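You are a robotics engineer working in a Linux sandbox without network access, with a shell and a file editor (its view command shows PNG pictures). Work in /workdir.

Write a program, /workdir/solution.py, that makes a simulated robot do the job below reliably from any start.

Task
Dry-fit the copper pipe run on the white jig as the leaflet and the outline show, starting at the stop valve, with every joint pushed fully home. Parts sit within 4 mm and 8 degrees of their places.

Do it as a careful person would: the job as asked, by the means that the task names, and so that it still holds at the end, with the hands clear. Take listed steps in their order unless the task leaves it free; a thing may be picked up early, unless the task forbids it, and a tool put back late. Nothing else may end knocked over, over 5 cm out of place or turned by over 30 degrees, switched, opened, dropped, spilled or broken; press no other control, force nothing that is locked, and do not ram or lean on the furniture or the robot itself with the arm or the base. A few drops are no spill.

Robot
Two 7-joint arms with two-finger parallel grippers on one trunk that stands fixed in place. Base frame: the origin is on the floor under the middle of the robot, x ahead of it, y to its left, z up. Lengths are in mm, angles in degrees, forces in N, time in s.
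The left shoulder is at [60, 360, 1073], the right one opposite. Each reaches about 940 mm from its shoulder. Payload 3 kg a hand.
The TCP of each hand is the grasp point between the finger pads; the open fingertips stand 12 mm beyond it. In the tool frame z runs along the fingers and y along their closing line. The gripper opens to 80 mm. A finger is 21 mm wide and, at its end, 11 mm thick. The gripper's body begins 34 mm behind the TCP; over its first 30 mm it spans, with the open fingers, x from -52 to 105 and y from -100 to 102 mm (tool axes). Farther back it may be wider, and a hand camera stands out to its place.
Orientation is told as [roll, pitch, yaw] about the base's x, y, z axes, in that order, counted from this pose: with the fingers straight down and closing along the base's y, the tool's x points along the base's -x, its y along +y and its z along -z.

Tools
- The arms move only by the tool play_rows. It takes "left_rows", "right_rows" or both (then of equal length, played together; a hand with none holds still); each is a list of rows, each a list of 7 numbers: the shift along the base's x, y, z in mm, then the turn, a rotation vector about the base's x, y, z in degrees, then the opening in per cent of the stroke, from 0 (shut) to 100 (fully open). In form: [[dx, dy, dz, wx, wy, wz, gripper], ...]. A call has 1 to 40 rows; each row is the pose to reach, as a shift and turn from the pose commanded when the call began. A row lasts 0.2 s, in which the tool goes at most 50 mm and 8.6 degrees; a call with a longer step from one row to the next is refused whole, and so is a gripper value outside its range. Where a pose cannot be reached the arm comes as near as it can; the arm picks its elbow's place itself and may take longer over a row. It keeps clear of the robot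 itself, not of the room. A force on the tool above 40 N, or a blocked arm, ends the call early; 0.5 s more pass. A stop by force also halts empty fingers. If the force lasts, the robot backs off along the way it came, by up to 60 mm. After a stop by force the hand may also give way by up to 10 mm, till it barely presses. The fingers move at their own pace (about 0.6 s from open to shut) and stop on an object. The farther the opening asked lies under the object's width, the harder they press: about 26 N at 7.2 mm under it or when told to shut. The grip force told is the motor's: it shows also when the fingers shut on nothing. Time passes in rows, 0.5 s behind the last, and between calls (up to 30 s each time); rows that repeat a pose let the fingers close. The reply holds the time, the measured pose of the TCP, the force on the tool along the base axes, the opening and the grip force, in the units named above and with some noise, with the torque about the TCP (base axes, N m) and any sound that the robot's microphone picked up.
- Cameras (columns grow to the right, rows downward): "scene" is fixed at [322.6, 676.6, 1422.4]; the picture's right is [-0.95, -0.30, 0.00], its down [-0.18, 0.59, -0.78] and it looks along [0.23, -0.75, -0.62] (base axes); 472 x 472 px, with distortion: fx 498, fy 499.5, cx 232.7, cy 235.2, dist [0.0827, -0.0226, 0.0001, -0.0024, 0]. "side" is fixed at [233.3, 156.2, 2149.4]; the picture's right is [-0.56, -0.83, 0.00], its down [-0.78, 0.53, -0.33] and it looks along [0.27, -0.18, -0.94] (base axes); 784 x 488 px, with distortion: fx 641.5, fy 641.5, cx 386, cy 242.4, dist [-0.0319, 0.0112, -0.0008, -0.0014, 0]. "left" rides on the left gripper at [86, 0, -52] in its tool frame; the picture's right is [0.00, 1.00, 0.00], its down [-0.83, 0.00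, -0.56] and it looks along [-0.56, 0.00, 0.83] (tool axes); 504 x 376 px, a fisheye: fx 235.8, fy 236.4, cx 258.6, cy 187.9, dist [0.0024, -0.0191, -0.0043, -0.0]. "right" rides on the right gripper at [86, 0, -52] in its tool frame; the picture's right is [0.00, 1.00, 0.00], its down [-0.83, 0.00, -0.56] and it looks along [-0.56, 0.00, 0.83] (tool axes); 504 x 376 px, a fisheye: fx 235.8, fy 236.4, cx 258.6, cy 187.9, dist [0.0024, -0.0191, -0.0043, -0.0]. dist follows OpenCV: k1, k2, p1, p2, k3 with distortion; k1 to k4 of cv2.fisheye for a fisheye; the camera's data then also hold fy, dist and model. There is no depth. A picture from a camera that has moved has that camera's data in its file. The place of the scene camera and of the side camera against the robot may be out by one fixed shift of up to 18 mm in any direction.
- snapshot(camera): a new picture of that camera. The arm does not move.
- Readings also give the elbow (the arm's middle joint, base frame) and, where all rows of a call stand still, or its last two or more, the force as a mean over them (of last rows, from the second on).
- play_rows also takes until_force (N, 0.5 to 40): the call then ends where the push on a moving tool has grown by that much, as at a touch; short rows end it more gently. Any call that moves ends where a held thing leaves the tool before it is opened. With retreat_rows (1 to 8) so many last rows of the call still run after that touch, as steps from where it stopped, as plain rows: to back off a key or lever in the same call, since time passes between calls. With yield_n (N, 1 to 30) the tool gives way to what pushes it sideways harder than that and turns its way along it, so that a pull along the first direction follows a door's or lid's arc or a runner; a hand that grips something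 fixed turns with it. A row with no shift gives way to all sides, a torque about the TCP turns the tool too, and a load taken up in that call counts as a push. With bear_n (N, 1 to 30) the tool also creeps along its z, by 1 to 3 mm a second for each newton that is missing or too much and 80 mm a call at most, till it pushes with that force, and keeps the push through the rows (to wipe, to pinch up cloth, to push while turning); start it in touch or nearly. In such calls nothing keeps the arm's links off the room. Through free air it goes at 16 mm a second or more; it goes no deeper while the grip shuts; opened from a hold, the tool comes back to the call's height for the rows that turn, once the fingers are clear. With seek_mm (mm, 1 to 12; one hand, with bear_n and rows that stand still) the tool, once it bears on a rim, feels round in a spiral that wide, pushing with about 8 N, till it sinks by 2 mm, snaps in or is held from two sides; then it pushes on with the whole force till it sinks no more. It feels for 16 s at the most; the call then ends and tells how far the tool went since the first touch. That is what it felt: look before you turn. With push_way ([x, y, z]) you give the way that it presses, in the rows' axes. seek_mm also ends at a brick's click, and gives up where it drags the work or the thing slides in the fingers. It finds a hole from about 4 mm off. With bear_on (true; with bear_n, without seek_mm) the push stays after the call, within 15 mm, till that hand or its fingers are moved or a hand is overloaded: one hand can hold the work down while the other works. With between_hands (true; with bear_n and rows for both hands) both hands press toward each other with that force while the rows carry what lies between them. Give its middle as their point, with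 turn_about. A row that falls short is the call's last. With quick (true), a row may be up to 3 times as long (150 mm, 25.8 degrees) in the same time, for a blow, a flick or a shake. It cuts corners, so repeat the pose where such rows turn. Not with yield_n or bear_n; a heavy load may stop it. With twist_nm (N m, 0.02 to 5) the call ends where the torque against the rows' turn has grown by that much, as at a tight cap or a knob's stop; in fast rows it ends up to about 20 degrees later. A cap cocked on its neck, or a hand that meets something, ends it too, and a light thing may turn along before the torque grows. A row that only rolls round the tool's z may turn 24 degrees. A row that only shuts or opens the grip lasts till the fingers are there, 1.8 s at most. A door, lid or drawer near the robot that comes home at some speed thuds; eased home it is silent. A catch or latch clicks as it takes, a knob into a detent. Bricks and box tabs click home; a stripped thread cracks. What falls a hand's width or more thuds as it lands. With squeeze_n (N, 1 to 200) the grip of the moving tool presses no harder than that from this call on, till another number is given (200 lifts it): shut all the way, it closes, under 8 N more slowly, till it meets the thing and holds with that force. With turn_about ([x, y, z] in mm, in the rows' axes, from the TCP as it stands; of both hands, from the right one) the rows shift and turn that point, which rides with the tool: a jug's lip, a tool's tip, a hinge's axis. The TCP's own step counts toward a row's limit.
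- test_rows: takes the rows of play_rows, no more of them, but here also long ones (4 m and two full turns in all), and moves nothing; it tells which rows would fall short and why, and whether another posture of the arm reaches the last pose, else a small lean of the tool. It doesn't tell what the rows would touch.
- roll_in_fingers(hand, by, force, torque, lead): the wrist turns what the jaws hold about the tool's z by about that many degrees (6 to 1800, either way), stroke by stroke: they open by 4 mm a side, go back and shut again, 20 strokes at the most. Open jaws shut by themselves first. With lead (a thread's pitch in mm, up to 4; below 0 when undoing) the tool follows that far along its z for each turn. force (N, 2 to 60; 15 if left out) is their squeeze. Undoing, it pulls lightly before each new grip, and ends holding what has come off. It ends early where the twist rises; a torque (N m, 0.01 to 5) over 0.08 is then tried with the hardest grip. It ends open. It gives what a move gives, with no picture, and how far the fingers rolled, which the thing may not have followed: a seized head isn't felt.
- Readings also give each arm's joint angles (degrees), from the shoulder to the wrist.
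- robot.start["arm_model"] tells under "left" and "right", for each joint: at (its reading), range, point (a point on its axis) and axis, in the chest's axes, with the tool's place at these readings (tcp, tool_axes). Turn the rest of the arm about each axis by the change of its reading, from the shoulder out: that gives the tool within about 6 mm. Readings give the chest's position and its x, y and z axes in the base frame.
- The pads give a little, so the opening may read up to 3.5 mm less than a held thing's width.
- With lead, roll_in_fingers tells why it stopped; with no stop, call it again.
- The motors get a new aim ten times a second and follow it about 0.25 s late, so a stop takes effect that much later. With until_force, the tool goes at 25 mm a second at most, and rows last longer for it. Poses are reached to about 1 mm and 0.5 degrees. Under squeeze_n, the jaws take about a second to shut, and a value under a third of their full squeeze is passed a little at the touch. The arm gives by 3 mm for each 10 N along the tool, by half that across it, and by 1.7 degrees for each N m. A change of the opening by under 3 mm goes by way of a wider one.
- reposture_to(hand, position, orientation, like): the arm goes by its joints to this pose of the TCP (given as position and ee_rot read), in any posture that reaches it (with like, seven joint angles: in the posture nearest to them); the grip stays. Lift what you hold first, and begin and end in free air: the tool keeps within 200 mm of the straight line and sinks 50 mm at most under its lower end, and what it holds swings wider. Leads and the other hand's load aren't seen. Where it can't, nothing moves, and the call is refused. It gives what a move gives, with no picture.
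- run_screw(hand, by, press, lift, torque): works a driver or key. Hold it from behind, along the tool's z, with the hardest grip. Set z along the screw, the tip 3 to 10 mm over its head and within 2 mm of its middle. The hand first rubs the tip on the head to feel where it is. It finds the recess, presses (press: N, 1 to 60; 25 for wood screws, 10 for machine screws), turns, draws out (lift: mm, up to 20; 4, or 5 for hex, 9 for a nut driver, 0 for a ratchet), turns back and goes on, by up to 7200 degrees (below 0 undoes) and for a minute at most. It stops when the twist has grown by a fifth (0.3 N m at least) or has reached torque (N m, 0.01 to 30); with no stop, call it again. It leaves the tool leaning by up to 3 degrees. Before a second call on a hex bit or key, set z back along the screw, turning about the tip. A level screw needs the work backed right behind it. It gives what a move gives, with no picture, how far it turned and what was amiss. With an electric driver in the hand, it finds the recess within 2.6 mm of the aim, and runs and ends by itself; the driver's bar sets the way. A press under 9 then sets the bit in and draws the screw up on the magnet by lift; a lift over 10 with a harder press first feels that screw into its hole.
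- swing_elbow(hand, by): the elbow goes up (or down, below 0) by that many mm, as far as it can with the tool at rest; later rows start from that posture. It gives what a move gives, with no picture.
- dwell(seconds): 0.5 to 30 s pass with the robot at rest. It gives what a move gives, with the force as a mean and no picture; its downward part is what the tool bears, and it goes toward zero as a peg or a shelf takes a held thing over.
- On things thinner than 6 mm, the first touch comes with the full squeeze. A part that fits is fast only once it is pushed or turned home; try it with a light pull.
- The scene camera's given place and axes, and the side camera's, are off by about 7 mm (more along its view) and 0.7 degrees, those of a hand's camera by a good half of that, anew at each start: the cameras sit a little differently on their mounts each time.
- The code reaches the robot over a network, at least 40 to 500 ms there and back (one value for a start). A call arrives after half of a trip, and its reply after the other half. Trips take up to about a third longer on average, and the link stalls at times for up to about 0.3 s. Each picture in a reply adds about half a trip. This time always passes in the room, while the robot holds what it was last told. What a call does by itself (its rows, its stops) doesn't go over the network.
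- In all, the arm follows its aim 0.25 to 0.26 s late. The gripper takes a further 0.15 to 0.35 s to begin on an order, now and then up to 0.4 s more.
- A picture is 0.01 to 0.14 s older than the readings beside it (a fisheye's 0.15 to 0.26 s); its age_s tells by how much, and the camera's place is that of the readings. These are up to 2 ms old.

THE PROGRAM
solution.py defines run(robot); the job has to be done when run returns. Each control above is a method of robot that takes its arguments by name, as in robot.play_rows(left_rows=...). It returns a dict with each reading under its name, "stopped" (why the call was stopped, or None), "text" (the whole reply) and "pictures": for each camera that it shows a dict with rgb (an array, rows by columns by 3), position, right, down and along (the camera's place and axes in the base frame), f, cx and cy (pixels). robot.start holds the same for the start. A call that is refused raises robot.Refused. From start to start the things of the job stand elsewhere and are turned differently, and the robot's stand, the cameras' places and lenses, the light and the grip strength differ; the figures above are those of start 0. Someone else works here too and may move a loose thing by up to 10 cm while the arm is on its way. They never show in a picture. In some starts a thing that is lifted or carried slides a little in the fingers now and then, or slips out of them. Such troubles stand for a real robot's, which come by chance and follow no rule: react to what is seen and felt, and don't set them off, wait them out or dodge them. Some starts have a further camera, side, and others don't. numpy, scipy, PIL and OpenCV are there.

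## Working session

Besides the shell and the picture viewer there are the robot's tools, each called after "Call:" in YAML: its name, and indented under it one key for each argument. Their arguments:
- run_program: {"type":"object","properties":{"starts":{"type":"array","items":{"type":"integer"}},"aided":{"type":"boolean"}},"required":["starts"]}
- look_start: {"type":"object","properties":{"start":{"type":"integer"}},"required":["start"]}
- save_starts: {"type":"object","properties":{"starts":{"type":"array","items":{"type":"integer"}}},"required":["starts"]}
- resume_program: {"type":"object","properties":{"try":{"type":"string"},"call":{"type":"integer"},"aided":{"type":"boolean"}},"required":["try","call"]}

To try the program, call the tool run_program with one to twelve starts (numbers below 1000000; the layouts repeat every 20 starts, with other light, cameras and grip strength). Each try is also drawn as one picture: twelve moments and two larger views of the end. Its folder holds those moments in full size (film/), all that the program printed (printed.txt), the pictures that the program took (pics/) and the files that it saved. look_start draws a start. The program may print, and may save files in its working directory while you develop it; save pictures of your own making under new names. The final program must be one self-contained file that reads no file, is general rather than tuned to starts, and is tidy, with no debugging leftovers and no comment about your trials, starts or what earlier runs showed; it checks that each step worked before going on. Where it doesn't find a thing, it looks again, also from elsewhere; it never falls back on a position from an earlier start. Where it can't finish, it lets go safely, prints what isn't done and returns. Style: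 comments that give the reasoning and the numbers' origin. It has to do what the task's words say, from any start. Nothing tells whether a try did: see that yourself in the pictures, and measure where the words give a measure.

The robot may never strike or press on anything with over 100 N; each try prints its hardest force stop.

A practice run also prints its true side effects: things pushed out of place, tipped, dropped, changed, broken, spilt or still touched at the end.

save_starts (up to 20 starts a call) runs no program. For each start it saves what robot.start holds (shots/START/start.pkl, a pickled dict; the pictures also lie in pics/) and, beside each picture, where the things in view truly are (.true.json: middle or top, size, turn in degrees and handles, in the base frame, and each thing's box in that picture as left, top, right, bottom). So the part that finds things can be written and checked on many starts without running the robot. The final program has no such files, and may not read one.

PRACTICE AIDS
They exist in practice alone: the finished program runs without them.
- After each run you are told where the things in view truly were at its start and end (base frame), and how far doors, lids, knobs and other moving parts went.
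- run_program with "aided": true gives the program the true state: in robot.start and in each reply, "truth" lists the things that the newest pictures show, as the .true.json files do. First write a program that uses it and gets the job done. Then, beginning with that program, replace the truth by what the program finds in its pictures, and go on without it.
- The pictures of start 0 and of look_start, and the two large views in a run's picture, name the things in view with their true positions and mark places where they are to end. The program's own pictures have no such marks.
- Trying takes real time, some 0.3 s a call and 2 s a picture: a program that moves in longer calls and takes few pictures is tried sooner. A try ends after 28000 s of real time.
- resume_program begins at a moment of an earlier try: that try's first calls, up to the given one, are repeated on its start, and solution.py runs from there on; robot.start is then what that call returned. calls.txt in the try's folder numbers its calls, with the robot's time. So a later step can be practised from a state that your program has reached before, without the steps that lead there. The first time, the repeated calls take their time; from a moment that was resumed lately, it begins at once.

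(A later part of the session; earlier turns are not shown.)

```bash
cd /workdir; cat src/a_head.py src/b_parts.py src/e_arm.py
```

```text
"""Dry-fit the copper pipe run on the white jig, joint by joint from the stop valve.

Units are mm, degrees and N. A pose is a 4 x 4 matrix, in the base frame unless
said otherwise.
"""
import itertools
from collections import Counter, namedtuple
from contextlib import suppress
from functools import cache

import cv2
import numpy as np
from numpy.linalg import inv, norm
from scipy.optimize import least_squares
from scipy.spatial import cKDTree
from scipy.spatial.transform import Rotation


class Trouble(Exception):
    """A step went wrong in a way that a fresh look and another try may cure."""


class Lost(Exception):
    """Something that the job needs is nowhere to be seen."""


# ------------------------------------------------------------------ geometry

def pose(xyz=(0, 0, 0), turn=(0, 0, 0)):
    """Pose from a position and a rotation vector."""
    T = np.eye(4)
    T[:3, :3] = cv2.Rodrigues(np.radians(np.array(turn, float)))[0]
    T[:3, 3] = xyz
    return T


def level(x, y, z, yaw=0):
    return pose((x, y, z), (0, 0, yaw))


def levelled(T):
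    return level(*T[:3, 3], heading(T[:3, 0]))


def on_end(T):
    return abs(T[2, 0]) > .9


def shifted(T, by):
    return pose(by) @ T


def carry(T, points):
    return np.asarray(points, float) @ T[:3, :3].T + T[:3, 3]


def turn_between(A, B):
    """Rotation vector that takes the axes of A to those of B."""
    return Rotation.from_matrix(B[:3, :3] @ A[:3, :3].T).as_rotvec(degrees=True)


def heading(v):
    return np.degrees(np.arctan2(v[1], v[0]))


def wrap(angle):
    return (angle + 180) % 360 - 180


def unit(v):
    return v / (norm(v, axis=-1, keepdims=True) + 1e-12)


def box(low, high):
    return np.array(list(itertools.product(*zip(low, high))), float)


def lathe(profile, sides=36):
    """Vertices of a solid turned about x, from (x, radius) pairs."""
    a = np.arange(sides) * 2 * np.pi / sides
    return np.vstack([np.c_[np.full(sides, x), r * np.cos(a), r * np.sin(a)] for x, r in profile])


def skin(piece):
    """Points about 4 mm apart on the lines that join the first and last ring of a piece."""
    first, last = piece[piece[:, 0] == piece[0, 0]], piece[piece[:, 0] == piece[-1, 0]]
    count = int(abs(last[0, 0] - first[0, 0]) / 4) + 2
    return np.linspace(first, last, count).reshape(-1, 3)


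def cheapest(options):
    """The option whose first item, its cost, is least; None if there is none."""
    return min((o for o in options if o[0] is not None), key=lambda o: o[0], default=None)


def plus(*costs):
    return None if None in costs else sum(costs)


UP = np.array([0., 0, 1])
DOWNWARD = pose(turn=(0, 180, 0))   # the tool's axes with the fingers straight down


def tool_pose(xyz, yaw=0, pitch=0, roll=0):
    return level(*xyz, yaw) @ pose(turn=(0, pitch, 0)) @ pose(turn=(roll, 0, 0)) @ DOWNWARD


def tool_yaw(T):
    return wrap(heading(T[:3, 1]) - 90)


def lean(T):
    return np.degrees(np.arccos(min(1, -T[2, 2])))


# ------------------------------------------------------------------ the parts and the jig
# All sizes here were measured in close pictures of the kit and of the printed outline.

AXIS = 14.5         # the run's axis over the jig: the fittings rest on their 29 mm beads
DEPTH = 19.7        # a pipe goes this far into a socket
QUARTER = level(0, 0, 0, 90)


def socket(mouth, radius=12.5):
    """The bead and the sleeve of a socket that opens toward +x at x = mouth."""
    bead = [(0, 12.5), (.6, 13.1), (2, 14), (3.2, 14.4), (4.2, 14.5), (5.2, 14.35), (6.4, 13.7),
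            (7.7, radius)]
    return [lathe([(mouth - d, r) for d, r in bead]),
            lathe([(mouth - 7.7, radius), (mouth - 20, radius)])]


def bend():
    """The knee of an elbow, in slices, between sockets along +x and +y."""
    ring = lathe([(0, 12)]) - (0, 13, 0)
    rings = [carry(level(13, 13, 0, -a), ring) for a in np.linspace(0, 90, 7)]
    return [np.vstack(pair) for pair in zip(rings, rings[1:])]


# A way to grip a part: the point between the pads (part frame), the heading of the
# closing line, the width there, and how much less it is liked than the best one.
# A grip that covers the joint's end can only serve to move the part. One whose pads touch at
# a few points only has to be square to the part, and deep.
Grip = namedtuple("Grip", "x y across width cost covers square", defaults=(0, False, False))


class Kind:
    """One sort of part: convex pieces in its own frame, which lies level when z is up.

    nose is the distance from the origin to the end that meets the joint. dips holds the
    angles by which the nose may dip when the part lies by itself, on flat ground or in rails.
    """

    def __init__(self, name, colour, pieces, nose, grips, depth=DEPTH, dips=(0,)):
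        self.name, self.colour, self.pieces, self.grips = name, colour, pieces, grips
        self.nose, self.depth, self.dips = nose, depth, dips
        self.is_pipe = name.endswith("pipe")
        self.is_round = name not in ("tee", "elbow")
        self.is_small = self.is_round and not self.is_pipe
        cloud = np.vstack([skin(p) for p in pieces] if self.is_pipe else pieces)
        self.cloud = cloud[np.unique(np.round(cloud / 2.5), axis=0, return_index=True)[1]]
        self.middle = (cloud.min(0) + cloud.max(0)) / 2
        self.rest = -cloud[:, 2].min()      # its origin's height over the ground, when level


def pipe(name, length):
    # Held 9 mm from its free end, the fingers pass behind the saddle all the way home.
    half = length / 2
    grips = [Grip(s * (half - 9), 0, 90, 22, 1) for s in (1, -1)]
    if length > 110:    # only a long pipe leaves room between the saddle and the socket
        grips += [Grip(s * 27, 0, 90, 22) for s in (1, -1)]
    if length < 78:     # only a short one fits between the fingers end to end
        grips.append(Grip(0, 0, 0, length, 3, True))
    return Kind(name + " pipe", "copper", [lathe([(-half, 11), (half, 11)])], half, grips)


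def turned(pieces, yaw):
    return [carry(level(0, 0, 0, yaw), p) for p in pieces]


SHORT, MEDIUM, LONG = pipe("short", 76), pipe("medium", 96), pipe("long", 116)
TEE = Kind("tee", "copper",
           socket(33) + turned(socket(33), 90) + turned(socket(33), 180)
           + [lathe([(-13, 12), (13, 12)])] + turned([lathe([(0, 12), (13, 12)])], 90),
           33, [Grip(0, 29, 0, 29), Grip(29, 0, 90, 29, 1), Grip(-29, 0, 90, 29, 1)])
# An elbow is held by a bead, from a mouth to its back, or from its knee to both beads.
ELBOW = Kind("elbow", "copper", socket(33) + turned(socket(33), 90) + bend(), 33,
             [Grip(0, 29, 0, 29), Grip(29, 0, 90, 29), Grip(11.5, 0, 0, 44, 1.5, square=True),
              Grip(0, 11.5, 90, 44, 1.5, square=True), Grip(9.3, 9.3, 45, 37, 2, square=True)])
STOP_END = Kind("stop end", "copper",
                socket(12.5) + [lathe([(-7.5, 12.5), (-10, 12.2), (-11.7, 11), (-12.5, 9)])],
                12.5, [Grip(-2, 0, 90, 27.5), Grip(0, 0, 0, 25, 3, True)], dips=(-8, 3))
ADAPTOR = Kind("adaptor", "brass",
               socket(21.5, 13) + [lathe([(0, 15.5), (-7.5, 15.5)], 6),
                                   lathe([(-7.5, 10.4), (-21.5, 10.4)])],
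               21.5, [Grip(-19.5, 0, 90, 21), Grip(0, 0, 0, 43, 3, True)], dips=(-3,))
CAP = Kind("thread cap", "red", [lathe([(9, 13), (-8, 13), (-9, 12)])],
           9, [Grip(-2.5, 0, 90, 26), Grip(0, 0, 0, 18, 3, True)], depth=14)


def lookalikes(kind):
    """The kinds that one of this kind may really be, each with its pose in this one's frame."""
    if kind.is_pipe:
        return [(other, pose((end * (other.nose - kind.nose), 0, 0)))
                for other in (SHORT, MEDIUM, LONG) for end in (1, -1) if other is not kind]
    return [(TEE, level(0, 0, 0, yaw)) for yaw in (0, -90) if kind is ELBOW]


# The jig frame has its origin on the jig's top under the first tee, y toward the valve.
# The leaflet's steps: the part, its place (x, y, yaw), the heading in which it is pushed
# home, and the step whose part it joins (step 1 is the valve, which is fixed to the jig).
Step = namedtuple("Step", "kind x y yaw push joins")
STEPS = {
    2: Step(MEDIUM, 0, 61.3, 90, 90, 1),
    3: Step(TEE, 0, 0, 90, 90, 2),
    4: Step(MEDIUM, 0, -61.3, 90, 90, 3),
    5: Step(TEE, 0, -122.6, -90, 90, 4),
    6: Step(SHORT, 0, -173.9, 90, 90, 5),
    7: Step(ELBOW, 0, -225.2, 90, 90, 6),
    8: Step(LONG, -71.3, 0, 0, 0, 3),
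    9: Step(STOP_END, -122.1, 0, 0, 0, 8),
    10: Step(SHORT, 51.3, -122.6, 180, 180, 5),
    11: Step(ELBOW, 102.6, -122.6, 90, 180, 10),
    12: Step(LONG, 102.6, -51.3, -90, -90, 11),
    13: Step(STOP_END, 102.6, -.5, -90, -90, 12),
    14: Step(SHORT, -51.3, -225.2, 0, 0, 7),
    15: Step(ADAPTOR, -91.1, -225.2, 0, 0, 14),
    16: Step(CAP, -107.6, -225.2, 0, 0, 15),
}
SADDLES = [(0, 39, 90), (0, -84, 90), (0, -187, 90), (-104, 0, 0), (64, -122.6, 0),
           (102.6, -19, 90), (-64, -225.2, 0)]      # x, y and the heading of the pipe in it
PLATE = ((-167, -264), (136, 186))
VALVE = [box((-17, 90, 0), (17, 180, 32)), box((-22, 122, 0), (22, 168, 72))]  # body, wheel
TABLE_TO_JIG = 12   # the jig's thickness
TABLE_TO_KIT = 14   # the kit board's
KIT = np.array([153, 168])      # half the kit board's size


def upstream(number):
    """The steps that lead from that one back to the valve, nearest first."""
    joins = STEPS[number].joins
    return [joins, *upstream(joins)] if joins in STEPS else []


def line_end(number):
    """The last step of the straight line that the step's part is pushed along."""
    onward = [n for n, step in STEPS.items() if (step.joins, step.push) == (number, STEPS[number].push)]
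    return line_end(onward[0]) if onward else number


# ------------------------------------------------------------------ the arms

def hand_boxes(gap):
    """The hand as boxes (low corner, high corner) in the tool frame, fingers gap apart.

    The sizes are the data sheet's, split up by the hand's shape: the body tapers and is only
    62 mm thick, the camera stands out on a stalk, and a finger thickens toward its root.
    """
    g = gap / 2
    finger = [((-10.5, g, -6), (10.5, g + 12, 12)), ((-10.5, g, -18), (10.5, g + 20, -6)),
              ((-11, g, -34), (11, g + 27, -18))]
    other = [((a[0], -b[1], a[2]), (b[0], -a[1], b[2])) for a, b in finger]
    return np.array(finger + other + [((-31, -97, -110), (31, 97, -34)),
                                      ((-31, -103, -110), (31, 103, -66)),
                                      ((-55, -45, -200), (55, 45, -48)),
                                      ((30, -25, -100), (106, 25, -45))], float)


CAMERA = pose((86, 0, -52))     # a hand camera's place in the tool frame
LOOKS_ALONG = np.array([-.56, 0, .83])


class Arm:
    """One arm with its gripper and camera."""

    def __init__(self, robot, side):
        self.robot, self.side = robot, side
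        self.chest = pose(robot.start["chest position"])
        self.chest[:3, :3] = np.transpose(robot.start["chest axes"])
        self.model = {key: np.array(value) for key, value in robot.start["arm_model"][side].items()}
        self.shoulder = carry(self.chest, self.model["point"][0])
        self.outward = np.sign(self.shoulder[1])
        self.elbow_room = 175   # from the shoulder to a wall beside it: the least there may be, till it is seen
        self.mount, self.white = np.eye(4), np.ones(3)
        self.read(robot.start)
        self.aim, self.opening = self.tool, min(self.width, 80)

    def read(self, reply):
        roll, pitch, yaw = reply[self.side + "_ee_rot"]
        self.tool = tool_pose(reply[self.side + "_position"], yaw, pitch, roll)
        self.width = reply[self.side + "_width"]
        self.joints = np.array(reply[self.side + "_joint angles"])
        self.force = np.array(reply.get(self.side + "_mean force", reply[self.side + "_force"]))
        self.stopped = reply["stopped"]

    def chain(self, joints):
        """At those joint angles: the tool's pose, its motion for a degree of each, the elbow."""
        model, T, axes, points = self.model, self.chest, [], []
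        for point, axis, turn in zip(model["point"], unit(model["axis"]), joints - model["at"]):
            axes.append(T[:3, :3] @ axis)
            points.append(carry(T, point))
            T = T @ pose(point, axis * turn) @ pose(-point)
        T = T @ pose(model["tcp"])
        T[:3, :3] = T[:3, :3] @ model["tool_axes"].T
        return T, np.c_[np.radians(np.cross(axes, T[:3, 3] - points)), axes].T, points[3]

    def follow(self, joints, T):
        """The joints at the nearby pose T. The robot gets there by turning them least."""
        for _ in range(3):
            S, motion, _ = self.chain(joints)
            error = np.r_[(T - S)[:3, 3], turn_between(S, T)]
            joints = joints + motion.T @ np.linalg.solve(motion @ motion.T + .002 * np.eye(6), error)
        return joints

    def slouch(self, joints):
        """How far a posture is from a good one.

        Good is the arm in one upright plane (third and fifth joint at 0) and no joint near its
        end. But the elbow's housing reaches 110 mm to the side and drifts on the way, so the
        elbow is to keep 210 mm from the wall.
        """
        low, high = self.model["range"].T
        cramped = np.maximum(12 - np.minimum(joints - low, high - joints), 0)
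        out = max(0, self.outward * (self.chain(joints)[2] - self.shoulder)[1] + 210 - self.elbow_room)
        return norm([joints[2] / 12, joints[4] / 20, out / 8, *cramped / 2])

    def wrist(self, T):
        """The wrist's centre and the hand's turn against the arm, in a good posture.

        By the arm model the centre lies 207 mm behind the TCP and 88 mm toward the forearm,
        and the last joint has the middle of its range at 45 degrees of turn inward.
        """
        back = T[:3, 3] - 207 * T[:3, 2]
        out = back - self.shoulder - 200 * UP
        out = unit(out - T[:3, 2] * (out @ T[:3, 2]))
        turn = np.degrees(np.arctan2(-out @ T[:3, 1], -out @ T[:3, 0]))
        return back - 88 * out, wrap(turn + 45 * self.outward)

    def strain(self, T, slack=0):
        """0 for an easy pose, growing toward the limits, None beyond them.

        Upper arm and forearm are 327 and 393 mm long; the last joint turns 164 degrees. With
        the hand in line with the forearm, the wrist has to flail for small turns; past that
        line, the forearm has to twist right round.
        """
        centre, turn = self.wrist(T)
        reach = centre - self.shoulder
        stretch = norm(reach)
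        if not 230 < stretch < 706 + 4 * slack or abs(turn) > 145 + 4 * slack:
            return None
        # the forearm's axis points 12 degrees below the line from elbow to wrist
        forearm = np.degrees(np.arccos(-reach[2] / stretch)
                             - np.arccos((393 ** 2 - 327 ** 2 + stretch ** 2) / (786 * stretch))) - 12
        bend = forearm - np.degrees(np.arctan2(T[:2, 2] @ unit(reach[:2]), -T[2, 2]))
        if bend < -15:
            return None
        return (max(0, stretch - 670, 280 - stretch) / 20 + max(0, abs(turn) - 100) / 60
                + max(0, 18 - bend) / 8)

    def play(self, path, still=2, **options):
        """Run through the poses of path, one a row. Returns whether a touch ended it."""
        rows = [[*(T[:3, 3] - self.aim[:3, 3]), *turn_between(self.aim, T), self.opening / .8]
                for T in [*path] + [path[-1]] * still]
        try:
            self.read(self.robot.play_rows(**{self.side + "_rows": np.array(rows).tolist()}, **options))
        except self.robot.Refused as refusal:
            raise Trouble(f"a move was refused: {refusal}")
        if self.stopped and "until_force" in options and "on the tool changed" in self.stopped:
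            # the robot's own aim now lies on the rows' line, as far along as the tool got
            way = unit(path[-1][:3, 3] - self.aim[:3, 3])
            self.aim = shifted(self.aim, way * ((self.tool - self.aim)[:3, 3] @ way))
            return True
        self.aim = path[-1]
        self.check_arrival()
        return False

    def check_arrival(self):
        if (self.stopped or norm((self.tool - self.aim)[:3, 3]) > 12
                or norm(turn_between(self.tool, self.aim)) > 5):
            self.aim = self.tool
            raise Trouble(f"the {self.side} arm didn't get there: {self.stopped or 'out of reach'}")

    def line(self, T, pace, spin=0):
        """Rows straight to T at pace mm each; spin is a turn about z that they must include."""
        start = self.aim
        shift = T[:3, 3] - start[:3, 3]
        rest = turn_between(start, level(0, 0, 0, -spin) @ T)
        count = int(max(norm(shift) / pace, (abs(spin) + norm(rest)) / 7)) + 1
        path = []
        for t in np.arange(1, count + 1) / count:
            path.append(level(0, 0, 0, spin * t) @ pose(turn=rest * t) @ start)
            path[-1][:3, 3] = start[:3, 3] + shift * t
        return path

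    def move(self, T, pace=35, **options):
        """Straight to T, in calls of under 40 rows. Returns whether a touch ended it."""
        path = self.line(T, pace)
        return any(self.play(part, **options) for part in np.array_split(path, len(path) // 36 + 1))

    def sweep(self, T, spin=0):
        """A long move through free air. It halts to right the elbow before that drifts far."""
        path = self.line(T, 35, spin)
        while path:
            joints, count, least = self.joints, 0, self.slouch(self.joints)
            while count < min(len(path), 36) and (now := self.slouch(joints)) < max(least + 1, 4):
                joints, count, least = self.follow(joints, path[count]), count + 1, min(least, now)
            self.play(path[:count])
            path = path[count:]
            self.right_elbow()

    def right_elbow(self):
        """With the tool at rest, swing the elbow to where the arm slouches least."""
        here, options = self.chain(self.joints)[0], [(self.slouch(self.joints) - .6, [])]
        for sense in (1, -1):
            trail, way = [self.joints], None
            for _ in range(21):
                free = np.linalg.svd(self.chain(trail[-1])[1])[2][-1]    # it doesn't move the tool
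                way = sense * free if way is None else np.sign(free @ way) * free
                trail = [*trail, self.follow(trail[-1] + 4 * way, here)]
                options.append((self.slouch(trail[-1]) + .02 * len(trail), trail[1:]))
        # The joints go evenly to their aim. Over 7 of those steps the tool strays by under 5 mm.
        with suppress(self.robot.Refused):
            for like in cheapest(options)[1][::-7][::-1]:
                self.reposture(self.aim, like)

    def reposture(self, T, like):
        angles = Rotation.from_matrix((T @ DOWNWARD)[:3, :3]).as_euler("xyz", degrees=True)
        self.read(self.robot.reposture_to(hand=self.side, position=T[:3, 3].tolist(),
                                          orientation=angles.tolist(), like=like.tolist()))
        self.aim = T
        self.check_arrival()

    def untwist(self):
        """A limb that has twisted past a quarter turn only gets back by a swing through free air."""
        if abs(self.joints[[2, 4]]).max() > 100:
            with suppress(Trouble):
                self.move(shifted(self.aim, 150 * UP))
            # a good posture with the hand upright, 400 mm ahead of the shoulder and 230 inward
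            like = np.array([-30 * self.outward, -5, 0, 127, 0, 58, -30 * self.outward])
            with suppress(self.robot.Refused):
                self.reposture(self.chain(like)[0], like)

    def settle(self, T, point=(0, 0, 0), within=.35, tries=4):
        """Go to T and take out what the joints' friction leaves, as seen at point (tool frame)."""
        self.move(T, pace=20)
        for _ in range(tries):
            turn = turn_between(self.tool, T)
            if norm(carry(T, point) - carry(self.tool, point)) < within and norm(turn) < .5:
                break
            aim = pose(turn=.7 * turn) @ self.aim
            aim[:3, 3] = self.aim[:3, 3] + .7 * (T[:3, 3] - self.tool[:3, 3])
            self.play([aim])

    def feel(self, shift, force, pace=1):
        """Move by shift till the push grows by force. Returns whether it did.

        A stop takes 0.25 s, so at 1 mm a row the push passes the limit by about 4 N.
        """
        return self.move(shifted(self.aim, shift), pace, still=1, until_force=force)

    def creep(self, T, way, force):
        """Go that way in steps of 0.6 mm till abreast of T, or till the push has grown by force.

        Read at rest, the force is good to 0.3 N, and a step adds no more than about 2 N.
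        """
        self.play([self.aim], still=3)
        rest = self.force
        for _ in range(50):
            if (T - self.tool)[:3, 3] @ way < .5 or (rest - self.force) @ way > force:
                break
            self.play([shifted(self.aim, .6 * way)], still=3)

    def open_to(self, gap):
        if abs(gap - self.opening) > .1:
            self.opening = gap
            self.play([self.aim], still=3)

    def hand(self):
        """The fingers and the body as they stand, for leaving them out of a picture."""
        boxes = hand_boxes(self.width)[:7]
        boxes[6, 1, 2] -= 5     # the body's edge is rounded, so the camera sees a little farther
        return [carry(self.tool, box(*b)) for b in boxes]

    def look(self, board=()):
        # a fisheye's picture is a quarter of a second old, so the arm must have come to rest
        self.read(self.robot.dwell(seconds=.5))
        shots = []
        # The exposure flickers from picture to picture, and clipped red spoils the hues.
        while len(shots) < 3 and all(clipped > .015 for clipped, _ in shots):
            data = self.robot.snapshot(camera=self.side)["pictures"][self.side]
            shots.append((np.mean((data["rgb"][..., 0] > 252) & (data["rgb"][..., 2] < 170)), data))
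        return View(cheapest(shots)[1], self.mount, self.white, self.hand(), board)

    def shut(self):
        """Slowly first, as fingers at full speed would kick loose parts out of their joints."""
        self.opening = 0
        self.play([self.aim], still=7, squeeze_n=7)
        self.play([self.aim], still=2, squeeze_n=200)

    def relax(self, way):
        """Stop pushing that way, without moving."""
        self.play([shifted(self.aim, way * ((self.tool - self.aim)[:3, 3] @ way))])

    def release(self, gap):
        """Open to that gap, and draw the fingers out along themselves; wider if they catch."""
        out = self.aim @ pose((0, 0, -32))
        for extra in (0, 4, 8):
            self.open_to(min(gap + extra, 80))
            if not self.move(out, 3, still=0, until_force=10):
                return
            self.move(self.aim @ pose((0, 0, 2)), still=0)
        raise Trouble("the fingers are caught")
```

```bash
cd /workdir; cat src/f_site.py src/g_plan.py
```

```text
# ------------------------------------------------------------------ what is where

CORNERS = np.array(list(itertools.product((0, 1), repeat=3)))
# Rise, roll and pitch of a part that has come to lie on a rail, a saddle or another part.
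TIPPED = [(5, 0, 0), (14, 0, 0), *((rise, *turn) for rise, a in ((4, 10), (10, 22))
                                   for turn in ((a, 0), (-a, 0), (0, a), (0, -a)))]


class Part:
    def __init__(self, kind, T):
        self.kind, self.T = kind, T
        self.relays = 0         # how often it was laid down for a new grip

    def pieces(self):
        return [carry(self.T, p) for p in self.kind.pieces]

    def middle(self):
        return carry(self.T, self.kind.middle)

    def points(self, scale=1):
        """Some points on it, spread out from its middle by that factor."""
        return self.middle() + scale * (carry(self.T, self.kind.cloud[::5]) - self.middle())


def grid(low, high, step=3):
    axes = [np.linspace(a, b, int((b - a) / step) + 2) for a, b in zip(low, high)]
    return np.stack(np.meshgrid(*axes), -1).reshape(-1, 3)


class Site:
    """The work place as last seen: jig, kit board, wall, leaflet and parts."""

    def __init__(self, jig):
        self.jig = jig
        self.boards = [(jig, *PLATE)]   # frame on its top, low and high corner
        self.walls = []
        self.loose, self.placed = [], {}
        self.misses = []                # tool poses where a grasp or a move failed, each with a radius
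        self.ghosts = []                # parts that a closer look didn't bear out
        self.valve = [carry(jig, piece) for piece in VALVE]
        self.valve_socket = carry(jig @ level(0, 0, AXIS, 90), lathe([(88, AXIS), (120, AXIS)]))
        saddle = np.vstack([grid((-3, 12, 0), (3, 16, 15)), grid((-3, -16, 0), (3, -12, 15))])
        self.fixed = np.vstack([carry(jig @ level(x, y, 0, a), saddle) for x, y, a in SADDLES]
                               + [carry(jig, grid(p[0], p[-1], 7)) for p in VALVE])

    def kit(self):
        """The kit board's corners, if it is known, a little wider for parts on its edge."""
        return [carry(frame, box((*(low - 10), 0), (*(high + 10), 0))) for frame, low, high in self.boards[1:]]

    def add_rails(self):
        """Round parts come between two rails, 32 mm long and 6 mm high, which stay behind.

        The rails all run as the pipes lie. They sit up to 7 mm off the part's middle, a pipe's
        toward the middle of the board. One mm more in height covers the calibration's error.
        """
        ways = [p.T[:3, 0] for p in self.loose if p.kind.is_pipe]
        way = max(ways, key=lambda w: sum(abs(w @ other) for other in ways), default=self.jig[:3, 0])
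        for part in (p for p in self.loose if p.kind.is_round):
            frame = level(*part.T[:2, 3], self.ground(part.T[:3, 3]), heading(way))
            inward = np.sign(carry(inv(frame), self.boards[-1][0][:3, 3])[0])
            ends = sorted((23 * inward, -(11 if part.kind.is_pipe else 23) * inward))
            rails = [grid((ends[0], y, 7), (ends[1], y + 5, 7)) for y in (12, -17)]
            self.fixed = np.vstack([self.fixed, carry(frame, np.vstack(rails))])

    def ground(self, points):
        height = np.full(np.shape(points)[:-1], self.jig[2, 3] - TABLE_TO_JIG)
        for frame, low, high in self.boards:
            xy = carry(inv(frame), points)[..., :2]
            height[((xy > low) & (xy < high)).all(-1)] = frame[2, 3]
        return height

    def lay(self, kind, xy, yaw, dip=None):
        """The pose of a part that lies at xy; on flat ground, unless its dip is given."""
        tilt = pose(turn=(0, kind.dips[0] if dip is None else dip, 0))
        rest = -carry(tilt, np.vstack(kind.pieces))[:, 2].min()
        return level(*xy, self.ground(np.r_[xy, 0]) + rest, yaw) @ tilt

    def stand(self, kind, xy):
        """The two poses of a small part that has fallen and stands on end at xy."""
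        return [pose((*xy, self.ground(np.r_[xy, 0]) + kind.nose), (0, a, 0)) for a in (90, -90)]

    def drawn(self, number):
        """The place of a step's part on the outline."""
        step = STEPS[number]
        return self.jig @ level(step.x, step.y, AXIS, step.yaw)

    def saddle(self, number):
        """The middle of the saddle that a step's part lies in; None if it isn't a pipe."""
        step = STEPS[number]
        x, y, _ = min(SADDLES, key=lambda s: np.hypot(s[0] - step.x, s[1] - step.y))
        return carry(self.jig, (x, y, AXIS)) if step.kind.is_pipe else None

    def way(self, number):
        """The direction in which a step's part is pushed home."""
        return (self.jig @ level(0, 0, 0, STEPS[number].push))[:3, 0]

    def astray(self, number, point):
        """How far a placed part has carried the point from where the outline has it."""
        if number not in self.placed:
            return np.zeros(3)      # the valve is fixed
        return (carry(self.placed[number].T @ inv(self.drawn(number)), point) - point) * (1, 1, 0)

    def goal(self, number):
        """Where a step's part is at home, in line with the part that it joins."""
        step, drawn = STEPS[number], self.drawn(number)
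        mouth = drawn[:3, 3] + self.way(number) * (step.kind.nose - step.kind.depth)
        return shifted(drawn, self.astray(step.joins, mouth))

    def others(self, part):
        """The pieces of all coloured things near the part."""
        near = [p for p in [*self.loose, *self.placed.values()]
                if p is not part and norm(p.middle() - part.middle()) < 190]
        return [piece for p in near for piece in p.pieces()] + [self.valve_socket]

    def obstacles(self, but=()):
        """Points on everything but those parts, each with the room (4th column) to leave to it."""
        clouds = [(self.fixed, .8)] + [(carry(p.T, p.kind.cloud), room) for parts, room in
                                       ((self.placed.values(), 1), (self.loose, 2.5))
                                       for p in parts if p not in but]
        return np.vstack([np.c_[points, np.full(len(points), room)] for points, room in clouds])

    def clearance(self, T, gap, obstacles):
        """The least spare room round the hand at T; below 0 it would be too close."""
        boxes = hand_boxes(gap)
        corners = carry(T, boxes[:, CORNERS, range(3)].reshape(-1, 3))
        room = [(corners[:, 2] - self.ground(corners)).min() - 1.2]
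        room += [((corners - point) @ normal).min() - 6 for point, normal, end in self.walls
                 if T[1, 3] > end - 130]
        if min(room) >= 0:
            near = obstacles[(abs(obstacles[:, :2] - T[:2, 3]) < 130).all(1)]
            local = carry(inv(T), near[:, :3])[:, None]
            beyond = np.maximum(boxes[:, 0] - local, local - boxes[:, 1])
            apart = norm(np.maximum(beyond, 0), axis=2) + np.minimum(beyond.max(2), 0)  # < 0 inside
            room.append((apart.min(1) - near[:, 3]).min(initial=50))
        return min(room)

    def cost(self, arm, T, gaps, obstacles, slack=0):
        """How unwelcome it is for that arm to stand at T, with the fingers at each of the gaps.

        None if it can't. slack is how many mm of the margins may be used up.
        """
        strain = arm.strain(T, slack)
        # The wrist's housing and the forearm's end reach about 100 mm from the wrist's centre.
        # A hand that leans far twists the forearm, which then bulges out farther.
        bulge = 120 - 4 * slack + 3 * max(0, lean(T) - 35)
        if strain is None or any((arm.wrist(T)[0] - w.point) @ w.normal < bulge for w in self.walls):
            return None
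        room = np.inf
        for gap in gaps:
            room = min(room, self.clearance(T, min(gap, 80), obstacles) + slack)
            if room < 0:
                return None
        missed = sum(norm(T[:3, 3] - M[:3, 3]) < near and norm(turn_between(T, M)) < 15
                     for M, near in self.misses)
        return strain + .5 / (1 + room) + 2 * missed

    def inland(self, point):
        """The nearest place where a hand may turn freely, clear of wall, leaflet and valve."""
        point = np.array(point)
        for wall in [Wall(carry(self.jig, (0, 130, 0)), -self.jig[:3, 1]), *self.walls]:
            away = unit(wall.normal * (1, 1, 0))
            point += away * max(0, 140 - (point - wall.point) @ away)
        return point


def resting_pose(site, part, views):
    """What a loose part really is and how it rests, by close views; and that fit's quality."""
    kind, others = part.kind, site.others(part)

    def merit(found):   # the outline of a small round part is much the same end for end
        mouth = np.clip(.1 * hollowness(views, kind, found[0]), -.2, .2) if kind.is_small else 0
        return found[1] * filling(views[0], kind, found[0]) ** .5 + mouth

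    def flat(T, yaw=0, slide=0):
        dip = min(kind.dips, key=lambda d: abs(np.sin(np.radians(d)) + T[2, 0]))
        return site.lay(kind, carry(T, (slide, 0, 0))[:2], heading(T[:3, 0]) + yaw, dip)

    def slid(T, rise=2):
        return fit(kind, T, views, others, levelled(T), (10, 10, rise, .1, .1, 20), 7)

    def free(T):
        return fit(kind, T, views, others, T @ pose(kind.middle), lying(kind, 3), 5)

    starts = [flat(part.T, yaw) for yaw in (range(0, 360, 45) if kind.is_small else (0, -7, 7))]
    starts += [flat(part.T, 0, slide) for slide in (-9, 9) if kind.is_pipe]
    T, quality = max(map(slid, starts), key=merit)
    starts = [T] + [shifted(T, rise * UP) @ pose(turn=(roll, pitch, 0))
                    for rise, roll, pitch in TIPPED if quality < .65 and not (roll and kind.is_round)]
    tipped, better = free(max(map(free, starts), key=lambda found: found[1])[0])
    if len(kind.dips) > 1:      # the free fit tells which of them it has
        T, quality = slid(flat(tipped))
    # A tee's or an elbow's tilt is seen to 3 degrees. A round part counts as tipped, or as
    # lying on something, only if that fits clearly better.
    if (better > quality + .08 or abs(flat(T)[2, 3] - T[2, 3]) > 3
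            or not kind.is_round and norm(turn_between(flat(tipped), tipped)) > 5):
        T, quality = tipped, better
    else:
        T, _ = fit(kind, flat(T), views, others, flat(T), (3, 3, .1, .1, .1, 5), 2)
    if kind.is_small:   # standing on end it looks much the same, but shows no mouth at its side
        doubt = .06 * max(hollowness(views, kind, T), .5)
        T, quality = max([(T, quality), *(slid(S, .5) for S in site.stand(kind, T[:2, 3]))],
                         key=lambda found: found[1] - doubt * on_end(found[0]))
    # From afar, a gleam can hide a pipe's end or a tee's third socket.
    rivals = [(other, *fit(other, T @ move, views, others, T, lying(other, 1), 4))
              for other, move in lookalikes(kind)]
    note("measured", quality, better)
    kind, T, quality = max([(kind, T, quality), *(r for r in rivals if r[2] > .5)],
                           key=lambda r: r[2] * sum(filling(view, *r[:2]) for view in views))
    return Part(kind, T), quality


# ------------------------------------------------------------------ choosing a grasp

# tool is the tool's pose in the part's frame.
Grasp = namedtuple("Grasp", "tool width cost covers")
SPARE = 11      # the fingers open this much wider than the part to come and go
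START_GAP = 3.5     # between the two ends, before a push
PLAY = .5       # how far a pipe may lie aside in its saddle, which has 1 mm to spare each way


def grasps(kind):
    """Every grip of the part, from both sides, leaning in several ways.

    The pads are centred 3.4 mm beyond the TCP; shallower grips keep the tips off rails.
    """
    for grip in kind.grips:
        rolls = (0,) if kind.is_round or grip.square else (0, 8, -8)
        rises = (3.4, 5) if grip.square else (3.4, 5, 6.5, 8)
        for side, pitch, roll, rise in itertools.product((90, -90), (0, 10, -10, 20, -20, 28, -28),
                                                         rolls, rises):
            tool = tool_pose((grip.x, grip.y, 0), grip.across + side, pitch, roll) @ pose((0, 0, -rise))
            # the camera sees what lies on its side of the fingers far better
            hidden = carry(inv(tool), kind.middle)[0] < -10
            yield Grasp(tool, grip.width, grip.cost + 1.5 * hidden + (rise - 3.4) / 3, grip.covers)


def pushers(point, way):
    """Costs and tool poses in which the shut fingers, going that way, touch the point.

    Their tips are 21 mm square and best reach 7 mm below it. They never lead, as they would
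    lift the part. A finger's back is flat only near its tip, so it pushes upright and from higher up.
    """
    for yaw, pitch, roll, depth in itertools.product((0, 90, 180, 270), (0, 10, -10, 20, -20, 28, -28),
                                                     (0, 8, -8), (7, 3, -2.5)):
        tool = tool_pose(point, heading(way) + yaw, pitch, roll) @ pose((0, 0, depth - 12))
        side, back, lead = way @ tool[:3, :3]
        if lead < .02 and (abs(back) < .5 or lead > -.02 and depth < 0):
            # leaning over a sleeve of 12.5 mm radius, they touch it a little sooner
            sooner = (10.5 + 12.5) / np.hypot(side, back) - 12.5
            yield lean(tool) / 15 + (7 - depth) / 10, shifted(tool, -way * sooner)


def likenesses(kind, T):
    """Poses that the part can't be told from T in: round ones may roll, pipes swap ends."""
    rolls = (0,) if not kind.is_round else (0, 8, -8) if kind is ADAPTOR else (0, 7, -7, 11.5, -11.5, 16, -16)
    return [T @ level(0, 0, 0, yaw) @ pose(turn=(roll, 0, 0))
            for yaw in ((0, 180) if kind.is_pipe else (0,)) for roll in rolls]


def stance(site, arm, kind, T, grasp, obstacles, slack=0):
    """Cost and tool pose for taking or leaving a part at T with that grasp, or None."""
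    gaps = grasp.width + SPARE, grasp.width
    tools = [S @ grasp.tool for S in likenesses(kind, T) if S[:3, 0] @ T[:3, 0] > 0]
    return cheapest((plus(site.cost(arm, tool, gaps, obstacles, slack), lean(tool) / 15), tool)
                    for tool in tools)


def approach(site, arm, number, held, width, obstacles, slack=0):
    """Cost and tool pose at home for pushing a step's part all the way in, or None.

    held is the tool's pose in the part's frame.
    """
    kind, way, options = STEPS[number].kind, site.way(number), []
    for home in (S @ held for S in likenesses(kind, site.goal(number))):
        cost = 0
        for back, gaps in ((0, (width, width + 7)), (kind.depth + START_GAP + 1, [width]),
                           (kind.depth / 2, [width])):
            here = site.cost(arm, shifted(home, -way * back), gaps, obstacles, slack)
            if here is None:
                break
            cost = max(cost, here)
        else:
            options.append((cost + lean(home) / 10, home))
    return cheapest(options)
```

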